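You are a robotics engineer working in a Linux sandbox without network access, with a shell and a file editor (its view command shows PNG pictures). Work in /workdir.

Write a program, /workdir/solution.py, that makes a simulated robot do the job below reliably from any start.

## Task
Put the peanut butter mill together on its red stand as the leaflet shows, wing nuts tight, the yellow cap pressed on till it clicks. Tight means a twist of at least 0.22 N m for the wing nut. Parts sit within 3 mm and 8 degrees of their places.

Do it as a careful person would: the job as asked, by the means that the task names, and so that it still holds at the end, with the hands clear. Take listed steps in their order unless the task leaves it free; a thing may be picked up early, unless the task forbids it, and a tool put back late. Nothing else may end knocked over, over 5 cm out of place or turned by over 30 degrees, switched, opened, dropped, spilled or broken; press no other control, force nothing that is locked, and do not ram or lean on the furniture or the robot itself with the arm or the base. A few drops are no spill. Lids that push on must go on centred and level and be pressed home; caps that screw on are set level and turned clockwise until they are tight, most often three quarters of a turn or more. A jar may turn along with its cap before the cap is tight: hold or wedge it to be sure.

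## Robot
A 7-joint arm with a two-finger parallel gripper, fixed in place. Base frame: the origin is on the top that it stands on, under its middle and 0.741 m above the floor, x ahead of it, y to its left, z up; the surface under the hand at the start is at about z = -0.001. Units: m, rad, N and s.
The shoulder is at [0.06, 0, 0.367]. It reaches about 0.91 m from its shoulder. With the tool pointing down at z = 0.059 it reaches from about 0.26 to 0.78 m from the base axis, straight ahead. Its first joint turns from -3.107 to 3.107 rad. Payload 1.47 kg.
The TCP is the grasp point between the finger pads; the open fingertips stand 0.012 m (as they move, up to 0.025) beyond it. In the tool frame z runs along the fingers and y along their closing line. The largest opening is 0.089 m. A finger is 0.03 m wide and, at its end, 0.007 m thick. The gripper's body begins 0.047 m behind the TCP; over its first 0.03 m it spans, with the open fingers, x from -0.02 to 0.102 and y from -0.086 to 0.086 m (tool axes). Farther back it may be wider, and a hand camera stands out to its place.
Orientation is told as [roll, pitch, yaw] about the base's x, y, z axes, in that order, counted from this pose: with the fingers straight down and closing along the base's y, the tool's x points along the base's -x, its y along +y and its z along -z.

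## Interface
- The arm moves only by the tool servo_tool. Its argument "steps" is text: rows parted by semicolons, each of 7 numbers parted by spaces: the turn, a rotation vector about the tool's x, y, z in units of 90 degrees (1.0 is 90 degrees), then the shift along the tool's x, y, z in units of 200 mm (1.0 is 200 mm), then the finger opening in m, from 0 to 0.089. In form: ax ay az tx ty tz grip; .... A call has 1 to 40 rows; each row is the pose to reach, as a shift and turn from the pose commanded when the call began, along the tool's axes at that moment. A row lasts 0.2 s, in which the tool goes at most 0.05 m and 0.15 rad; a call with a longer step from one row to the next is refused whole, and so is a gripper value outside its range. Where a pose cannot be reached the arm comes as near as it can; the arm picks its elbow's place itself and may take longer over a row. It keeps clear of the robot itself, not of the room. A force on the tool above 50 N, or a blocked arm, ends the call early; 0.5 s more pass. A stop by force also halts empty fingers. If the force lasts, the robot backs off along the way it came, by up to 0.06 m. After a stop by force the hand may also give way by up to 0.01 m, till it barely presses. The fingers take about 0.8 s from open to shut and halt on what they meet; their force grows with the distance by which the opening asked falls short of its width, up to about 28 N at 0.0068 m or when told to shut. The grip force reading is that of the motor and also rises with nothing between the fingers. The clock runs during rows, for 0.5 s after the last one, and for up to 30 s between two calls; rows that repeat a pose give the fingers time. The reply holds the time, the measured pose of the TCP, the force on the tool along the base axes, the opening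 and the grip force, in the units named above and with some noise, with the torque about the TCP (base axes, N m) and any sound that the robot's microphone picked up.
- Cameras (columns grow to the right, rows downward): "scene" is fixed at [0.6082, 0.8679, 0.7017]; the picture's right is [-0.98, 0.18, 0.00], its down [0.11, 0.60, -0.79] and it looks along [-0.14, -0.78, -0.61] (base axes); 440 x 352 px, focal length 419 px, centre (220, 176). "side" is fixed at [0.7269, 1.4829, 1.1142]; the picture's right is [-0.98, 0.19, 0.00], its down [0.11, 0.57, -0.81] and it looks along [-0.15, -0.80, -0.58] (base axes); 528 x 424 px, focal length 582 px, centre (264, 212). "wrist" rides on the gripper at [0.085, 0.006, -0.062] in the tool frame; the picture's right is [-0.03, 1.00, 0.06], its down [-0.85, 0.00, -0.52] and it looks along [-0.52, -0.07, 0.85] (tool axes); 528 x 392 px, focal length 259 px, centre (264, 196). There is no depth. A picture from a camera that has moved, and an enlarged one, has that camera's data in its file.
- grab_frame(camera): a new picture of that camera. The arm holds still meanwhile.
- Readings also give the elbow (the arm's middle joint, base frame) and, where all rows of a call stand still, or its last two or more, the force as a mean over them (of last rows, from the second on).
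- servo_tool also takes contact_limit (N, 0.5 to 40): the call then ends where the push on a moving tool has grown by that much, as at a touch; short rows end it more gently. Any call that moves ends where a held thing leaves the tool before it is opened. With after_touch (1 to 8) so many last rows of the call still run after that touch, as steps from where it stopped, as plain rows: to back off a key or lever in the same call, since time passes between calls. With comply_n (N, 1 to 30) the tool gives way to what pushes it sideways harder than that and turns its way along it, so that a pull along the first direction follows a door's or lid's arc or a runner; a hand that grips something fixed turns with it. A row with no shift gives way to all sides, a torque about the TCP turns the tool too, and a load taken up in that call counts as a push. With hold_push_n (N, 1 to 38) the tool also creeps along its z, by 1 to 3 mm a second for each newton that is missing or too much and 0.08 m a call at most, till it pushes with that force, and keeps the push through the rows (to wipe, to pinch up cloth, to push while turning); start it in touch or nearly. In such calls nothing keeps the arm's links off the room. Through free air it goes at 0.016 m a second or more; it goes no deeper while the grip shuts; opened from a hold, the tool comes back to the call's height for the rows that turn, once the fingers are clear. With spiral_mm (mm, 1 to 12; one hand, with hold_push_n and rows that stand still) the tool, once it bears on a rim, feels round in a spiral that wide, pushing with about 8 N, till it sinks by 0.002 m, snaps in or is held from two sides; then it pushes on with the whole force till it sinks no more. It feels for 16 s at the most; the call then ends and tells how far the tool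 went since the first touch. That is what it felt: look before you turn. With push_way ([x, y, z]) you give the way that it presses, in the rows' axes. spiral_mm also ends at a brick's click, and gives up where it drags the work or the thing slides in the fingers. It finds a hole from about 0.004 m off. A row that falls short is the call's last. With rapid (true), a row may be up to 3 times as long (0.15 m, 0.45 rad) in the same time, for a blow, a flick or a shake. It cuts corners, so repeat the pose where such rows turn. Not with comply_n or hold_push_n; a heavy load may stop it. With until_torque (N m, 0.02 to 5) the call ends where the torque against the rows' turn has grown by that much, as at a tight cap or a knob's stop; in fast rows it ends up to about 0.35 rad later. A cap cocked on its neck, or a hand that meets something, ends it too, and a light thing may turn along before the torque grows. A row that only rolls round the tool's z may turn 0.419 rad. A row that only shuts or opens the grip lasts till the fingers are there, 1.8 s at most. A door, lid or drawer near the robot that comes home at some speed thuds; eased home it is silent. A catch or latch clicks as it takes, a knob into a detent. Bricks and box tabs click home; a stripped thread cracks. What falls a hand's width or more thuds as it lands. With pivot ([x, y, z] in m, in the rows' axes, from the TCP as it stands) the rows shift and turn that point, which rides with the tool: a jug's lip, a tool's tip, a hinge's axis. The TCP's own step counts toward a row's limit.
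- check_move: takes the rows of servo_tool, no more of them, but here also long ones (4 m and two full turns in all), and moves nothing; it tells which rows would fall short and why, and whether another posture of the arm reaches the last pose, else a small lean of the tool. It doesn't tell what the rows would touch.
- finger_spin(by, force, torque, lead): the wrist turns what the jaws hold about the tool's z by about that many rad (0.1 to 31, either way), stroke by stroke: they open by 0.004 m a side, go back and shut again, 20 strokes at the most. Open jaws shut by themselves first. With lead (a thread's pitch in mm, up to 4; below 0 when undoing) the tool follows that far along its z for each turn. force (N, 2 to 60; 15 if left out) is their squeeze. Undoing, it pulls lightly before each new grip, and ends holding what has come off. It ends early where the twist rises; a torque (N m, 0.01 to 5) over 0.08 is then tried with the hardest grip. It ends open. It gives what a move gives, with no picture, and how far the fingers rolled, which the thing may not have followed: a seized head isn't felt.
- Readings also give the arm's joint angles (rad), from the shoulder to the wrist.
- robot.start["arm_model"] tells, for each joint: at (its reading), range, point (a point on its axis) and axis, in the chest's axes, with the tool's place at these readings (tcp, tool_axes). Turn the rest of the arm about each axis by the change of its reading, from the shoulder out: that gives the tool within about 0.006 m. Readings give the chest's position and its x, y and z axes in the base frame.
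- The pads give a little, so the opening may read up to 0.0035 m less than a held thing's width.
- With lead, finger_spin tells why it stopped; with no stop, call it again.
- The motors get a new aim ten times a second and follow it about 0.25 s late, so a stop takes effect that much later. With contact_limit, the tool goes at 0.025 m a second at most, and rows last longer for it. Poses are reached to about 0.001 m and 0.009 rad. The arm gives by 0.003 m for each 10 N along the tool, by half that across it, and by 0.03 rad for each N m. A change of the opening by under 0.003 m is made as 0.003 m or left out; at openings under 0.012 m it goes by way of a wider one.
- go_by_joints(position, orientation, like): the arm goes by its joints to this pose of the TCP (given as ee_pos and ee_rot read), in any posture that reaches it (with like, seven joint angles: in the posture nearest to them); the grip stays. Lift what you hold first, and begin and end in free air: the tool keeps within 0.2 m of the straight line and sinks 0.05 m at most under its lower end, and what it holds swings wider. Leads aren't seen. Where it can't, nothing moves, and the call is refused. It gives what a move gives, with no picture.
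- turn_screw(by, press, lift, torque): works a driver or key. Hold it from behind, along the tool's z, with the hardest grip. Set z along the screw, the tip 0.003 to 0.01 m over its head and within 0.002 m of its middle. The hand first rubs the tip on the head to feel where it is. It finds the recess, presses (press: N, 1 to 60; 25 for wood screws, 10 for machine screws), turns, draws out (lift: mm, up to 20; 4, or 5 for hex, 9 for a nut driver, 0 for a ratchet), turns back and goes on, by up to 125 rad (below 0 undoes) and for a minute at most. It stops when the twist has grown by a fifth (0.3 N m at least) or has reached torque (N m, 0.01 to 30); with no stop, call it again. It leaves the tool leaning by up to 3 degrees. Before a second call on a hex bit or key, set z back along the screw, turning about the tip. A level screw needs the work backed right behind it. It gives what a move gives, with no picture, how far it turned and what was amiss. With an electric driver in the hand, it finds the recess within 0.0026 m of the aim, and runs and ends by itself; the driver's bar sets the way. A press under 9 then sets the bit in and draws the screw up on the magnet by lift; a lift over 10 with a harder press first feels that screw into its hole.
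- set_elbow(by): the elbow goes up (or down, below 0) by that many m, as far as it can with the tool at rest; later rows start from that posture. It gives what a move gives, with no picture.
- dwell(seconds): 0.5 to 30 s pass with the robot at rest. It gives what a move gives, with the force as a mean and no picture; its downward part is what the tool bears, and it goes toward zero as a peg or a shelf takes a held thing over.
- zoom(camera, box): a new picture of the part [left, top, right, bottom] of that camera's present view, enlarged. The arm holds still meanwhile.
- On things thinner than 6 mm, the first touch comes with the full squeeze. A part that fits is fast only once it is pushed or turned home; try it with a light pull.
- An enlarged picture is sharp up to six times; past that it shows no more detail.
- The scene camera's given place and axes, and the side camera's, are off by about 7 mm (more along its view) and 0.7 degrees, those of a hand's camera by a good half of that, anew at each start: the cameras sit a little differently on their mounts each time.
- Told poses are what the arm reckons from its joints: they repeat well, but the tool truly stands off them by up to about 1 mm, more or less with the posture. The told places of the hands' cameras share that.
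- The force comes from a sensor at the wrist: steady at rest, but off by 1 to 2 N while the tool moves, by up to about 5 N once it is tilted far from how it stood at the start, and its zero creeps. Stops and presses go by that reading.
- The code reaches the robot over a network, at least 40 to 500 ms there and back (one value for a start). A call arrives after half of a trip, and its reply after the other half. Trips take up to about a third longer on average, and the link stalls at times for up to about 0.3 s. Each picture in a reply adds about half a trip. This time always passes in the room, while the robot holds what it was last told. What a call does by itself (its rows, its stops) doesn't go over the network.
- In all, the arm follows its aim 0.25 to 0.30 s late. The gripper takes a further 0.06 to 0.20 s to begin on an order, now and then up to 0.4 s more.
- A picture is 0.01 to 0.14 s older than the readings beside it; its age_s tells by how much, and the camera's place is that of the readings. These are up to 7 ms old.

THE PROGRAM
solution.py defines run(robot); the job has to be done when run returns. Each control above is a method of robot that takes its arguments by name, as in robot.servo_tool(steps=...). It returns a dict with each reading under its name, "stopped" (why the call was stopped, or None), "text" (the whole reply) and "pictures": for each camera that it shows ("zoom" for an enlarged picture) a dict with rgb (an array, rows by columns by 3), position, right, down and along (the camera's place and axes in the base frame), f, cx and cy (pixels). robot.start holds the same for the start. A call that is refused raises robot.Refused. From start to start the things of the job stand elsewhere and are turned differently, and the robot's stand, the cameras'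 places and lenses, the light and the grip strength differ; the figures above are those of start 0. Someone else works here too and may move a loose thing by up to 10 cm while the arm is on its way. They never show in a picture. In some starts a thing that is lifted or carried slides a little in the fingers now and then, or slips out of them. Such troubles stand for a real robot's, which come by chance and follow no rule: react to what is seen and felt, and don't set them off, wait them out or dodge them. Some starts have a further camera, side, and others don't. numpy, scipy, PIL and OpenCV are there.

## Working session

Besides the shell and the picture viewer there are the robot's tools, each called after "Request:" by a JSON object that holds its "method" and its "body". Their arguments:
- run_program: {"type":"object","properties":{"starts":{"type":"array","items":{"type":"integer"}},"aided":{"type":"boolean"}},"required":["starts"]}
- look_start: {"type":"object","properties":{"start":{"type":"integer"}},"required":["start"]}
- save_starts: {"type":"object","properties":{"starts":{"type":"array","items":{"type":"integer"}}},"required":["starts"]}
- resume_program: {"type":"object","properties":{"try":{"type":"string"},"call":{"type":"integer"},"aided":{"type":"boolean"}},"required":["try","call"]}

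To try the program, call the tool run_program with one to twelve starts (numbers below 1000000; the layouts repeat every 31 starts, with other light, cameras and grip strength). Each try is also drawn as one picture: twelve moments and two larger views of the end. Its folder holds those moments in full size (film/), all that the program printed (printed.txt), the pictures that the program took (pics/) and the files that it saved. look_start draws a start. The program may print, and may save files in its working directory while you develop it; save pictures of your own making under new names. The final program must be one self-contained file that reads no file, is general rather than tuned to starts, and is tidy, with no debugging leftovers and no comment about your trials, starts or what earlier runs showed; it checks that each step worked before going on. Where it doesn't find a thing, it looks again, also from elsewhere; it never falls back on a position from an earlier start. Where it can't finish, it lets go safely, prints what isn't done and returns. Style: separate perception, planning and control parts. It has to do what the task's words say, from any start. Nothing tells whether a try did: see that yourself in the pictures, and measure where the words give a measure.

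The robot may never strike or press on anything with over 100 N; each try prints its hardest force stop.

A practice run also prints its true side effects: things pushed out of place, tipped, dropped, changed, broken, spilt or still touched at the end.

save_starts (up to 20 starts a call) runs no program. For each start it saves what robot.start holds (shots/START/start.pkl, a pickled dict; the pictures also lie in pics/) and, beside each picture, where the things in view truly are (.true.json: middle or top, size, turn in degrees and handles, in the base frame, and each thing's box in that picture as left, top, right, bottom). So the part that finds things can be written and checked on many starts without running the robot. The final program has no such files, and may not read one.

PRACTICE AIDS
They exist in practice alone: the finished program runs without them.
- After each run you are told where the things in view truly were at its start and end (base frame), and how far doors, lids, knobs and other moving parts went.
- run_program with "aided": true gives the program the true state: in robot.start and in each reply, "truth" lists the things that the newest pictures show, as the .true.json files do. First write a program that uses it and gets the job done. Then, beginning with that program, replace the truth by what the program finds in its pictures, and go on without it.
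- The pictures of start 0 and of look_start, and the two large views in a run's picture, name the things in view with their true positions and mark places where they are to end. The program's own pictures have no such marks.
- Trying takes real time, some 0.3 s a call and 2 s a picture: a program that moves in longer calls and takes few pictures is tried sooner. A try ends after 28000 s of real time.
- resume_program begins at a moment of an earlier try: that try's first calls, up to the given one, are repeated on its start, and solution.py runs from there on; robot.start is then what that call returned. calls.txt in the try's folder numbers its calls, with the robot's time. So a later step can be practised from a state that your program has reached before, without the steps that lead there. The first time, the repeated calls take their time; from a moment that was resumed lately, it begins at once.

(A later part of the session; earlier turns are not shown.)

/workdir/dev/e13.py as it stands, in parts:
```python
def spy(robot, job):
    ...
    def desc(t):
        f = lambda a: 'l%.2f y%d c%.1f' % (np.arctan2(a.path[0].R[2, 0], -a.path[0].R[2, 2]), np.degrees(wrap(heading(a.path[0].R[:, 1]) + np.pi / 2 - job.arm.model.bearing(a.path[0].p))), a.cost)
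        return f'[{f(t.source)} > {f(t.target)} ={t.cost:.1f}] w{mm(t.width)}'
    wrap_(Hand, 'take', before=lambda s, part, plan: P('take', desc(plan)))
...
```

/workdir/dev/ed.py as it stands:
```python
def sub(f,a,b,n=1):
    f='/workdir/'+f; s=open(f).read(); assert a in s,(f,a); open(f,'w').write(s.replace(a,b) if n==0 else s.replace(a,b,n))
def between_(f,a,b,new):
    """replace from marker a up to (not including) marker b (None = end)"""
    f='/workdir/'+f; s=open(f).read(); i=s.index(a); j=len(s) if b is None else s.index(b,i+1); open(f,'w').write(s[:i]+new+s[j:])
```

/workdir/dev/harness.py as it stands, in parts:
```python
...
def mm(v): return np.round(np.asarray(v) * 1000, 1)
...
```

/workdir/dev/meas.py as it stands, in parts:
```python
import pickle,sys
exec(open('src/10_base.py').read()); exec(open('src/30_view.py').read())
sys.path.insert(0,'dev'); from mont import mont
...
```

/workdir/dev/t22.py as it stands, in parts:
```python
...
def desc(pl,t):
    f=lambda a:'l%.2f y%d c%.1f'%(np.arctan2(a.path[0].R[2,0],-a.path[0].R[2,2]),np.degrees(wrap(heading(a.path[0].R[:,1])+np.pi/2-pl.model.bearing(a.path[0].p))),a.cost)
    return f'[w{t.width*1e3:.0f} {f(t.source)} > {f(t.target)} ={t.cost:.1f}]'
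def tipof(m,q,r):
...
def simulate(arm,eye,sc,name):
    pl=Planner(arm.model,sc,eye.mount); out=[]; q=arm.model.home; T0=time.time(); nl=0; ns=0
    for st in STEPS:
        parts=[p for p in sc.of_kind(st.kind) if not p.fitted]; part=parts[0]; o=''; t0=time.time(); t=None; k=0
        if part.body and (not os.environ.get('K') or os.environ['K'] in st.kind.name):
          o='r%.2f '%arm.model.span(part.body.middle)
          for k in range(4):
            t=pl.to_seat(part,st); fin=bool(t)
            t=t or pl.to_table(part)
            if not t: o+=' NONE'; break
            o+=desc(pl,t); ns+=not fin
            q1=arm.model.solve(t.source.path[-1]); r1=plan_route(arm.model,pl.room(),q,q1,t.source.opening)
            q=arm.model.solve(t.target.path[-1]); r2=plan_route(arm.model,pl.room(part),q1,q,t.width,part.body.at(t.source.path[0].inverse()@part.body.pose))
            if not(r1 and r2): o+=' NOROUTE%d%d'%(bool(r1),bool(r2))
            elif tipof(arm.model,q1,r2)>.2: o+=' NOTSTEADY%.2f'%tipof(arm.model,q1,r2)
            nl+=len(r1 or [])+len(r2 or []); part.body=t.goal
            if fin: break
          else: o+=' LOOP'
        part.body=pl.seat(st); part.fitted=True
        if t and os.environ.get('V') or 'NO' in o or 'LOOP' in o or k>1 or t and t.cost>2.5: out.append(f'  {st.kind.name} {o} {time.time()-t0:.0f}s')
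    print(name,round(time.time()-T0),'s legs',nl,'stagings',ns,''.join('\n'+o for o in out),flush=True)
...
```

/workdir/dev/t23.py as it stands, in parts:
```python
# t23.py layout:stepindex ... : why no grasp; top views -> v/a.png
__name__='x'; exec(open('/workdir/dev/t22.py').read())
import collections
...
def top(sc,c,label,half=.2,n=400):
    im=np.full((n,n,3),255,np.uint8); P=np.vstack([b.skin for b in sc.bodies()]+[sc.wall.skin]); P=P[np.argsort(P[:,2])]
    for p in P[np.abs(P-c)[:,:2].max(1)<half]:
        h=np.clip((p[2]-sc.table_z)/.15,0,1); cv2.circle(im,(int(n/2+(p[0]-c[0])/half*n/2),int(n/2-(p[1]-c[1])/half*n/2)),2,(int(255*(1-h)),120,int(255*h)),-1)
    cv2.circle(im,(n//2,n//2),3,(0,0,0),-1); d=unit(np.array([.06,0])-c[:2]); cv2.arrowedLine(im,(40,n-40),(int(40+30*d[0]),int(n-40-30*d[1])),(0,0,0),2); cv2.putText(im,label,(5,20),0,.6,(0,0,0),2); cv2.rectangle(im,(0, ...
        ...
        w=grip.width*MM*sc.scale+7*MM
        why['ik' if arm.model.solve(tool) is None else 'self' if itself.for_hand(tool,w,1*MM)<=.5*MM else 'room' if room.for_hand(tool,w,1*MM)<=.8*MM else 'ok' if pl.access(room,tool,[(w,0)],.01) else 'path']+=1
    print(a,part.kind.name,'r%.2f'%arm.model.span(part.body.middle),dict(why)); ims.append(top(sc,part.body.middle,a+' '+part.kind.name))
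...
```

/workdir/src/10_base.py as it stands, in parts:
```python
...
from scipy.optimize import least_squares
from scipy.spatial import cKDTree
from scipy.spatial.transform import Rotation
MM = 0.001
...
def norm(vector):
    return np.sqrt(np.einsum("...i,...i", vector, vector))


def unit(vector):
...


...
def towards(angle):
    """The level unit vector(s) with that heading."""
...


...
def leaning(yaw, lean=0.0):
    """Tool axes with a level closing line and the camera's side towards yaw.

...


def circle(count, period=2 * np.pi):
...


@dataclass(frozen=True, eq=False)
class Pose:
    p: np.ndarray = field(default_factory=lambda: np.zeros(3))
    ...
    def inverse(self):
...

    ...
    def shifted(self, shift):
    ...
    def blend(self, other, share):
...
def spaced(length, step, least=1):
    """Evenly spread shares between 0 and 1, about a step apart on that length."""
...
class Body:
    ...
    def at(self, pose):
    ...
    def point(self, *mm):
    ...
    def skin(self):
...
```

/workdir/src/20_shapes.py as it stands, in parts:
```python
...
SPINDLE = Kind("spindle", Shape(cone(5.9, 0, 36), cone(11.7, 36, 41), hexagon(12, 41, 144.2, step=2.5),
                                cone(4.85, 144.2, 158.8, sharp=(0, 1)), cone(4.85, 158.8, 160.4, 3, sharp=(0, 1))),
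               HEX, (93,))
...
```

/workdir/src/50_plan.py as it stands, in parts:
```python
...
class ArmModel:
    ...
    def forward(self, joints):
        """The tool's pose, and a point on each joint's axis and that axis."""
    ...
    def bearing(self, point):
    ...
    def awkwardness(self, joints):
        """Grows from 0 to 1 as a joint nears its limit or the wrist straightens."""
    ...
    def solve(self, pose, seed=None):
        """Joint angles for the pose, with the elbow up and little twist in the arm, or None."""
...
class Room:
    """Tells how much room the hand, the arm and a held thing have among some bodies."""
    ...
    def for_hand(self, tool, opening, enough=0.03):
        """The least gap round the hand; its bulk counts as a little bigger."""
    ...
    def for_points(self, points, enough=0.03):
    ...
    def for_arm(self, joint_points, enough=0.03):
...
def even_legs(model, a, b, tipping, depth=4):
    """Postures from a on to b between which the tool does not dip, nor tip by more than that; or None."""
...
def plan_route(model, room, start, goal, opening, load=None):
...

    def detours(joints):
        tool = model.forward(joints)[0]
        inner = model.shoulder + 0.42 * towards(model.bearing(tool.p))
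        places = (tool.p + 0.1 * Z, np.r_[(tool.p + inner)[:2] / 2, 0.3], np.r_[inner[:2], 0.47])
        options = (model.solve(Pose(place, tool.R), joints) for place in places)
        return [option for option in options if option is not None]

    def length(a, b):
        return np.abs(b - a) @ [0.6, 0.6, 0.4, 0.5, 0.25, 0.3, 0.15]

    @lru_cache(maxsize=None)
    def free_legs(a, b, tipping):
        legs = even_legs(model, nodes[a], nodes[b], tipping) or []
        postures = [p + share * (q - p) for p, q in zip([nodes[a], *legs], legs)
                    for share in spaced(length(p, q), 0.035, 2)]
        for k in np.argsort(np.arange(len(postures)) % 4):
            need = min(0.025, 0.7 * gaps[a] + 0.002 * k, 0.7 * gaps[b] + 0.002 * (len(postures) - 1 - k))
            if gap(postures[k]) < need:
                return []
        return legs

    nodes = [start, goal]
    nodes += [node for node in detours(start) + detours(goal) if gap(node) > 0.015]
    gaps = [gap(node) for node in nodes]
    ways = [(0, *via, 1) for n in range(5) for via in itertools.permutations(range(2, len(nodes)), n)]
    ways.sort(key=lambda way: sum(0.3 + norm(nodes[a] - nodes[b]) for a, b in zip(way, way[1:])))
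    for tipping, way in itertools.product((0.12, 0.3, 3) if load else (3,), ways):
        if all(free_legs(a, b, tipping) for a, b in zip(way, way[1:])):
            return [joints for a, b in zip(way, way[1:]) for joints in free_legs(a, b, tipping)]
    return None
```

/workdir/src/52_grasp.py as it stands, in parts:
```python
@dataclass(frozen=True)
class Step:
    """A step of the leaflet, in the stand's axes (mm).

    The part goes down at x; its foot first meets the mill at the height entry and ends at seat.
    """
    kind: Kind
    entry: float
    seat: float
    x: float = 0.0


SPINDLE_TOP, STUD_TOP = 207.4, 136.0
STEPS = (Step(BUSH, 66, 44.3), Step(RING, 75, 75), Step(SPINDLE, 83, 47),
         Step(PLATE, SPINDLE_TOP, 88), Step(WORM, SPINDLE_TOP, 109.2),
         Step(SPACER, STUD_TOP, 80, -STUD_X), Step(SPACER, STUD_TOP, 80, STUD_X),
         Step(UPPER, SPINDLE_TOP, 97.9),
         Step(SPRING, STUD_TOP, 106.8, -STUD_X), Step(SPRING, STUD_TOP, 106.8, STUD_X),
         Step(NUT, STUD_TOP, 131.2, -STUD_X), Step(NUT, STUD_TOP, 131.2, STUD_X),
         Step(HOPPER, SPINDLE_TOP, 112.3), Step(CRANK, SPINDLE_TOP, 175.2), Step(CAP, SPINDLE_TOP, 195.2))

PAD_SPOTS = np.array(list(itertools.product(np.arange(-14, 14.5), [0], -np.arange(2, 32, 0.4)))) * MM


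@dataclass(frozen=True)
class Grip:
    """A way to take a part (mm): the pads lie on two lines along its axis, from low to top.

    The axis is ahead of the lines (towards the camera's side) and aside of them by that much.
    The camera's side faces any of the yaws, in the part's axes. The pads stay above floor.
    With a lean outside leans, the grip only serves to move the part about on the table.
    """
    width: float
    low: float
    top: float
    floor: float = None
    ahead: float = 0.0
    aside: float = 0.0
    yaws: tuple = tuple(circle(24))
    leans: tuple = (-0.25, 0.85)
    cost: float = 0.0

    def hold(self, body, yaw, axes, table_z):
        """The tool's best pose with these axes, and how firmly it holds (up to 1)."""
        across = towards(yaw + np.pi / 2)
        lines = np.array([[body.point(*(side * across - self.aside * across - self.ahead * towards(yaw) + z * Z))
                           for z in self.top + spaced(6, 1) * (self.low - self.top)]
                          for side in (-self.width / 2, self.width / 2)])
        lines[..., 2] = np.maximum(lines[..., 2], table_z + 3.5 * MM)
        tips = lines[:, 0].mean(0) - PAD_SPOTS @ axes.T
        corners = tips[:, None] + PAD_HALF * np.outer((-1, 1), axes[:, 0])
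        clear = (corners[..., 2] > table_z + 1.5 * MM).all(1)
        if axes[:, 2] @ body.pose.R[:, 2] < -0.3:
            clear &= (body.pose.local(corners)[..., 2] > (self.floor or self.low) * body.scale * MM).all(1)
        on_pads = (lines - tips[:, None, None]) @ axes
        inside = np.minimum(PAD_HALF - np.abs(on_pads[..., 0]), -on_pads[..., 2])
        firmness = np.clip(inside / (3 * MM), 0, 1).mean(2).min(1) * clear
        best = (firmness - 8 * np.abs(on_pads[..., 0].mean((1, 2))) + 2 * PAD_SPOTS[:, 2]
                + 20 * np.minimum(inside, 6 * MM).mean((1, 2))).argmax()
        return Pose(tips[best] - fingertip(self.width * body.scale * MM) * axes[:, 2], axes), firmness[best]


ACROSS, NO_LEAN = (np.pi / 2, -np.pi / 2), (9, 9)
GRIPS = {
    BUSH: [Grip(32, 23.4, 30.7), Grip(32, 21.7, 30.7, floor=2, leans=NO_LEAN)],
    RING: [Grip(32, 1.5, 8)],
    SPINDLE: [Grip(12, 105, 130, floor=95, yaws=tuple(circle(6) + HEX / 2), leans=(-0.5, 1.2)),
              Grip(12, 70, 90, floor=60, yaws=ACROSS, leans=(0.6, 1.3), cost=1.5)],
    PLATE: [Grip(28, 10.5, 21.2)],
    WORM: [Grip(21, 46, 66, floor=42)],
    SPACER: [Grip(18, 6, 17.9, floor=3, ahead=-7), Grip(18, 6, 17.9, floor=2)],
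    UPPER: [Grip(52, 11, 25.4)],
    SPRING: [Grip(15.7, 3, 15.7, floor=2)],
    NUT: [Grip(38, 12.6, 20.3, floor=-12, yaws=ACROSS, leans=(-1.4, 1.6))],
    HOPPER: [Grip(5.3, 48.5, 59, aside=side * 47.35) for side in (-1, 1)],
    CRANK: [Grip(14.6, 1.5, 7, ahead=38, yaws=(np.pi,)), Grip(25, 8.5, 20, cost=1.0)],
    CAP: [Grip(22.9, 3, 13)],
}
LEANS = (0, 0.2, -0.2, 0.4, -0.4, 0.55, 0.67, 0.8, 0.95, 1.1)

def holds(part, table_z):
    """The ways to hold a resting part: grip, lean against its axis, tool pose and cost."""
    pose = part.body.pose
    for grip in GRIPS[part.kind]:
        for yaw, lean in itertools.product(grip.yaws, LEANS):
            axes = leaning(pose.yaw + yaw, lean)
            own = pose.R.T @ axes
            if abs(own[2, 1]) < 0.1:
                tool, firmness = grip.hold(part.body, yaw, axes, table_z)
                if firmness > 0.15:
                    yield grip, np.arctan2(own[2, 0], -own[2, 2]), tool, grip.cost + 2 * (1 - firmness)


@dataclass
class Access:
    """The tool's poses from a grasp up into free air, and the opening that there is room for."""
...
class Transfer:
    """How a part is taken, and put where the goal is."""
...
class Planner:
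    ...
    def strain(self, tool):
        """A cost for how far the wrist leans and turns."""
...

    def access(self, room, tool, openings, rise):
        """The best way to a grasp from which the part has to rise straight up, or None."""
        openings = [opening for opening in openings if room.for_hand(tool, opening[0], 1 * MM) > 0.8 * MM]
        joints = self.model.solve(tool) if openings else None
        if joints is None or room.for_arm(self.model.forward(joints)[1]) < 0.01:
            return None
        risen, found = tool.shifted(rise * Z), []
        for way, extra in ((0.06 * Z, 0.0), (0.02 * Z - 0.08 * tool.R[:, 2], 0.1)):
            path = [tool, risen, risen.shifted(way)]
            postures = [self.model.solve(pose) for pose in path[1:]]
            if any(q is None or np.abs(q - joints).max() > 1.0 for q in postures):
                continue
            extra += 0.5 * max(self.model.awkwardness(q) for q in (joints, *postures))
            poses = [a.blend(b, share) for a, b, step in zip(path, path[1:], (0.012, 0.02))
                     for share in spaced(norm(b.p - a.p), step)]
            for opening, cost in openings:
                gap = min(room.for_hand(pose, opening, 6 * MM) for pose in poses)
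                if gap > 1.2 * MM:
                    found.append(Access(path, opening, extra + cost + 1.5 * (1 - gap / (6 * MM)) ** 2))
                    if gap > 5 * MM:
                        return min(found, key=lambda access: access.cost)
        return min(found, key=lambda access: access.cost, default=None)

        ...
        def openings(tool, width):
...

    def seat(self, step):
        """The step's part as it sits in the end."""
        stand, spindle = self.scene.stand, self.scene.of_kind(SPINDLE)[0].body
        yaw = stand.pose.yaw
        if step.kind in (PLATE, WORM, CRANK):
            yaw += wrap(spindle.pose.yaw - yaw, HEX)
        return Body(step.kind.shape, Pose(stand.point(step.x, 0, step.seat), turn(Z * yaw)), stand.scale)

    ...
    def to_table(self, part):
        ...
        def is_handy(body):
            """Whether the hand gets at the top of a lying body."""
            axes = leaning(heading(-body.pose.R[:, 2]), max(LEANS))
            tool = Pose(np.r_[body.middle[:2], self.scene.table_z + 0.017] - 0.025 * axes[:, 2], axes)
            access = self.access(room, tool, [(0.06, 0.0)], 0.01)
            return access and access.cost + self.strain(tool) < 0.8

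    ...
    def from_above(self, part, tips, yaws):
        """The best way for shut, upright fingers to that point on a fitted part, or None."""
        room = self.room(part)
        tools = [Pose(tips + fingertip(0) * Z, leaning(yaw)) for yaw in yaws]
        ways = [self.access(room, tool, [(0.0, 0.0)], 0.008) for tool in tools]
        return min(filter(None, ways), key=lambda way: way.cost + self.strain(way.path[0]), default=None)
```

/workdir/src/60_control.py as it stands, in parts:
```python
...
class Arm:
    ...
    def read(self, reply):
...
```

View /workdir/v/a.png

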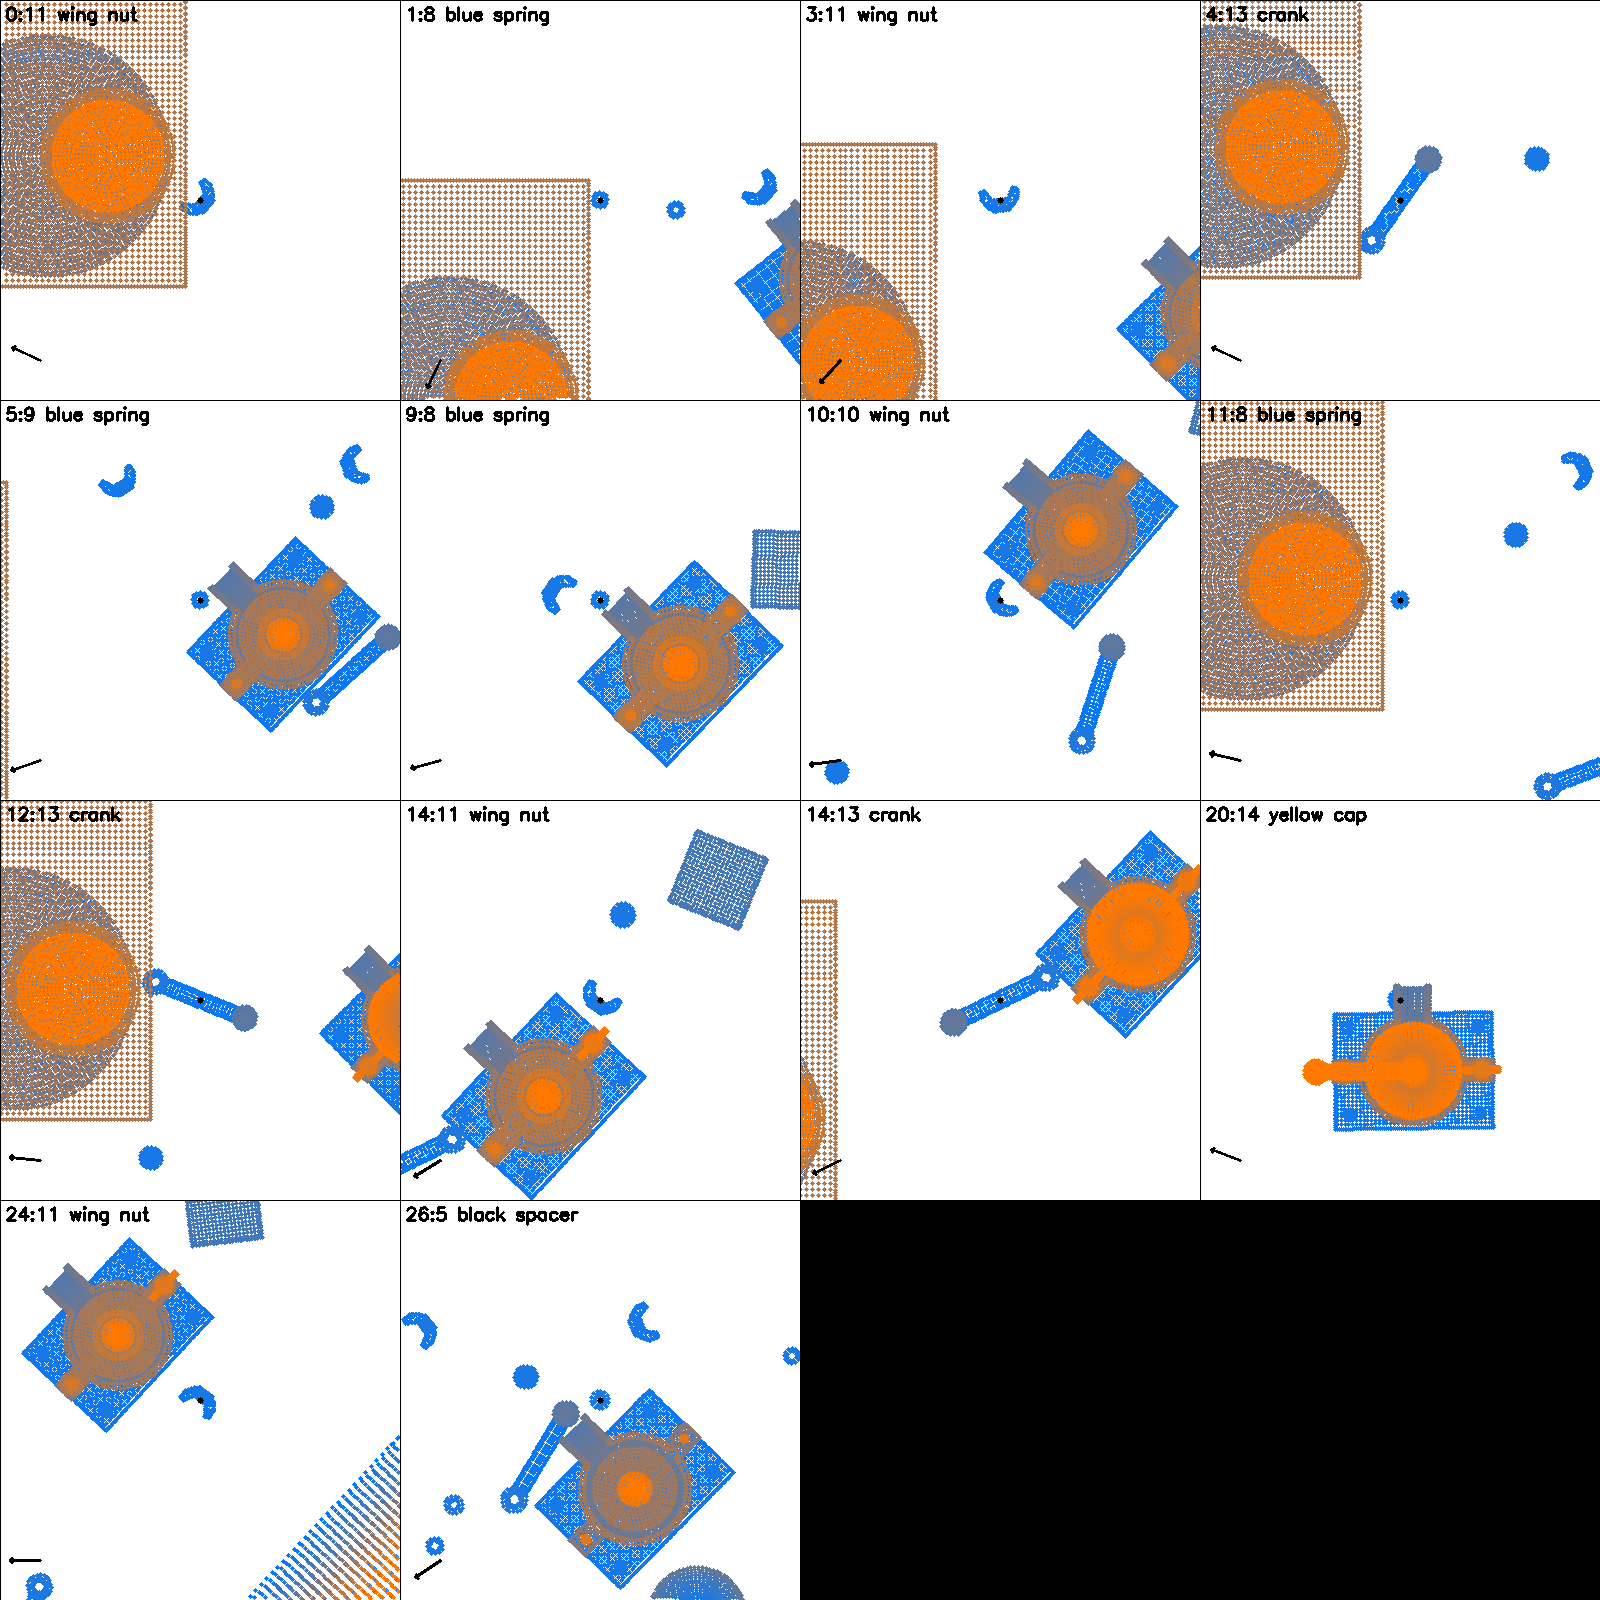

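```bash
cd /workdir && python3 - <<'E'
exec(open('/workdir/dev/ed.py').read())
F='src/50_plan.py'
between_(F,'    def detours(joints):',None,'''    def detours(joints):
        tool = model.forward(joints)[0]
        inner = model.shoulder + 0.42 * towards(model.bearing(tool.p))
        places = [np.r_[(tool.p + inner)[:2] / 2, 0.33], np.r_[inner[:2], 0.47], tool.p + 0.1 * Z, tool.p + 0.22 * Z,
                  *(tool.p + 0.06 * Z + 0.06 * towards(circle(6)))]
        options = (model.solve(Pose(place, tool.R), joints) for place in places)
        return [option for option in options if option is not None and gap(option) > 0.01]

    def length(a, b):
        return np.abs(b - a) @ [0.6, 0.6, 0.4, 0.5, 0.25, 0.3, 0.15]

    @lru_cache(maxsize=None)
    def free_legs(a, b, tipping, margin):
        legs = even_legs(model, nodes[a], nodes[b], tipping) or []
        postures = [p + share * (q - p) for p, q in zip([nodes[a], *legs], legs)
                    for share in spaced(length(p, q), 0.035, 2)]
        for k in np.argsort(np.arange(len(postures)) % 4):
            need = min(margin, 0.7 * gaps[a] + 0.002 * k, 0.7 * gaps[b] + 0.002 * (len(postures) - 1 - k))
            if gap(postures[k]) < need:
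                return []
        return legs

    nodes = np.array([start, goal, *detours(start), *detours(goal)])
    gaps = [gap(node) for node in nodes]
    for tipping, margin in ((0.12, 0.025), (0.12, 0.012), (0.3, 0.012), (3, 0.006)):
        costs = 0.2 + length(nodes[:, None], nodes)
        while (onward := dijkstra(costs, indices=1, return_predecessors=True)[1])[0] >= 0:
            node, route = 0, []
            while node != 1 and (legs := free_legs(node, onward[node], tipping if load else 3, margin)):
                node, route = onward[node], route + legs
            if node == 1:
                return route
            costs[node, onward[node]] = costs[onward[node], node] = np.inf
    return None


''')
sub('src/10_base.py','from scipy.spatial import cKDTree','from scipy.sparse.csgraph import dijkstra\nfrom scipy.spatial import cKDTree')
F='src/52_grasp.py'
between_(F,'@dataclass(frozen=True)\nclass Grip','        lines[..., 2] =','''@dataclass(frozen=True)
class Grip:
    """A way to take a part (mm): the pads lie on two lines along its axis, from low to top.

    The lines are centred on x, in the part's axes, but for ahead (towards the camera's side)
    and aside. The camera's side faces any of the yaws. The pads stay above floor. With a lean
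    outside leans, the grip only serves to move the part about on the table. A rough grip takes
    the part as a lump on the table, whichever way it lies, and may turn it.
    """
    width: float
    low: float
    top: float
    floor: float = None
    x: float = 0.0
    ahead: float = 0.0
    aside: float = 0.0
    yaws: tuple = tuple(circle(24))
    leans: tuple = (-0.25, 0.85)
    rough: bool = False
    cost: float = 0.0

    def hold(self, body, yaw, axes, table_z):
        """The tool's best pose with these axes, and how firmly it holds (up to 1)."""
        across = towards(yaw + np.pi / 2)
        middle = self.x * X + self.aside * across + self.ahead * towards(yaw)
        lines = np.array([[body.point(*(middle + side * across + z * Z))
                           for z in self.top + spaced(6, 1) * (self.low - self.top)]
                          for side in (-self.width / 2, self.width / 2)])
''')
sub(F,'ahead=-7','ahead=7')
sub(F,'''leans=(-1.4, 1.6))],''','''leans=(-1.4, 1.6)),
          Grip(38, 5, 10, floor=1.5, leans=NO_LEAN, rough=True, cost=2.0)],''')
sub(F,'''[Grip(14.6, 1.5, 7, ahead=38, yaws=(np.pi,)), Grip(25, 8.5, 20, cost=1.0)],''','''[Grip(14.6, 1.5, 7, x=38, yaws=(np.pi,)), Grip(25, 8.5, 20, cost=1.0),
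            Grip(23.6, 25, 52, floor=10, x=103, leans=NO_LEAN, cost=2.0)],''')
sub(F,'-0.4, 0.55, 0.67','-0.4, 0.55, -0.55, 0.67')
between_(F,'    pose = part.body.pose\n    for grip','@dataclass\nclass Access','''    for grip in GRIPS[part.kind]:
        body = part.body.at(Pose(np.r_[part.body.middle[:2], table_z])) if grip.rough else part.body
        for yaw, lean in itertools.product(grip.yaws, LEANS):
            axes = leaning(body.pose.yaw + yaw, lean)
            own = body.pose.R.T @ axes
            if abs(own[2, 1]) < 0.1:
                tool, firmness = grip.hold(body, yaw, axes, table_z)
                if firmness > 0.15:
                    yield grip, np.arctan2(own[2, 0], -own[2, 2]), tool, grip.cost + 2 * (1 - firmness)


''')
sub(F,'''    width: float
    source: Access''','''    grip: Grip
    source: Access''')
between_(F,'    def access(self, room','    def seat(self','''    def access(self, room, body, tool, openings, rises):
        """The best way to a grasp on the body, which first has to rise by any of the rises; or None."""
        itself = Room([body], -1.0, self.camera)
        joints = self.model.solve(tool) if room.for_hand(tool, openings[-1], 1 * MM) > 0.8 * MM else None
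        if joints is None or room.for_arm(self.model.forward(joints)[1]) < 0.01:
            return None
        back, found = -tool.R[:, 2], []
        ways = (0.06 * Z, 0.02 * Z + 0.08 * back, 0.09 * unit(back * [1, 1, 0.15]))
        for rank, (rise, way) in enumerate(itertools.product(rises, ways)):
            path = [tool, tool.shifted(rise * Z), tool.shifted(rise * Z + way)]
            postures = [self.model.solve(pose) for pose in path[1:]]
            if any(q is None or np.abs(q - joints).max() > 1.0 for q in postures):
                continue
            if min(room.for_points(body.skin[::3] + rise * Z + share * way, 4 * MM) for share in spaced(8, 1)) < 3 * MM:
                continue
            cost = 0.1 * rank + 0.5 * max(self.model.awkwardness(q) for q in (joints, *postures))
            poses = [tool] + [a.blend(b, share) for a, b in zip(path, path[1:])
                              for share in spaced(norm(b.p - a.p), 0.014)]
            for narrower, opening in enumerate(openings):
                gap = min(room.for_hand(pose, opening, 6 * MM) for pose in poses)
                if gap > 1.2 * MM and min(itself.for_hand(pose, opening, 1 * MM) for pose in poses) > 0.5 * MM:
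                    found.append(Access(path, opening, cost + 0.4 * narrower + 1.5 * (1 - gap / (6 * MM)) ** 2))
                    if gap > 5 * MM:
                        return min(found, key=lambda access: access.cost)
        return min(found, key=lambda access: access.cost, default=None)

    def transfer(self, part, goals, rise=0.016, fitting=False):
        """The best transfer of a part to any of the goals (bodies), or None."""
        room, lifts = self.room(part), self.lifts(part)
        known, options, best = {}, [], None

        def access(body, tool, grip, spares, rises):
            key = (*np.round(np.r_[tool.p, tool.R.ravel()], 4), grip, spares)
            if key not in known:
                known[key] = self.access(room, body, tool, (grip.width * body.scale + np.array(spares)) * MM, rises)
            return known[key]

        for grip, lean, tool, cost in holds(part, self.scene.table_z):
            if not fitting or grip.leans[0] <= lean <= grip.leans[1]:
                hold, cost = part.body.pose.inverse() @ tool, cost + self.strain(tool)
                options += [(cost + self.strain(end), grip, tool, end, goal)
                            for goal in goals for end in [goal.pose @ hold] if end.R[2, 2] < 0.05]
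        for cost, grip, tool, end, goal in sorted(options, key=lambda option: option[0]):
            if best and cost > best.cost - 0.1:
                break
            source = access(part.body, tool, grip, (16, 7), lifts)
            if source and not (best and cost + source.cost > best.cost - 0.1):
                target = access(goal, end, grip, (7,), (rise,))
                if target and (not best or cost + source.cost + target.cost < best.cost):
                    best = Transfer(grip, source, target, goal, cost + source.cost + target.cost)
        return best

    def lifts(self, part):
        """By how much a part may rise before it moves aside: enough to come off what it is threaded on."""
        stand, foot = self.scene.stand, part.body.pose.p
        for step in STEPS:
            mouth = stand.point(step.x, 0, step.entry)
            if step.kind is part.kind and norm((mouth - foot)[:2]) < 0.015:
                return (max(mouth[2] - foot[2], 0) + 0.01,)
        return (0.045,) if part.kind is SPINDLE and part.body.pose.tilt < 0.3 else (0.01, 0.003)

''')
sub(F,'''            access = self.access(room, tool, [(0.06, 0.0)], 0.01)''','''            access = self.access(room, body.at(body.pose.shifted(Z)), tool, [0.06], [0.01])''')
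sub(F,'self.access(room, tool, [(0.0, 0.0)], 0.008)','self.access(room, part.body.at(part.body.pose.shifted(Z)), tool, [0.0], [0.008])')
F='dev/t22.py'
sub(F,'t.width*1e3','t.grip.width'); sub(F,'q1,q,t.width,','q1,q,t.grip.width*MM*sc.scale,')
sub('dev/t23.py','pl.access(room,tool,[(w,0)],.01)','pl.access(room,part.body,tool,[w],(.01,.003))')
sub('dev/e13.py','w{mm(t.width)}','w{t.grip.width}')
E
export OMP_NUM_THREADS=1; seq 0 30 | timeout 575 xargs -P2 -n1 python3 dev/t22.py > /tmp/t22.log 2>&1; awk '/^[0-9]/{h=$0; n++; printf "%s;", $1":"$2; next} {if(h){printf "\n%s\n",h; h=""} print}' /tmp/t22.log
```

```text
0:46;1:53;2:53;3:67;4:67;5:73;
5 73 s legs 67 stagings 2 
  blue spring r0.29  NONE 6s
6:53;7:66;
7 66 s legs 63 stagings 1 
  upper plate r0.25 [w52 l0.00 y-6 c0.4 > l0.00 y3 c0.0 =0.6][w52 l0.80 y-11 c0.0 > l0.80 y-57 c0.1 =1.1] NOTSTEADY0.25 16s
8:68;9:59;10:56;11:43;13:44;12:63;15:45;14:59;17:55;16:77;
16 77 s legs 64 stagings 1 
  upper plate r0.26 [w52 l0.00 y5 c0.4 > l0.00 y5 c0.0 =0.6][w52 l0.80 y-9 c0.0 > l0.80 y-70 c0.1 =1.0] NOTSTEADY0.23 20s
```

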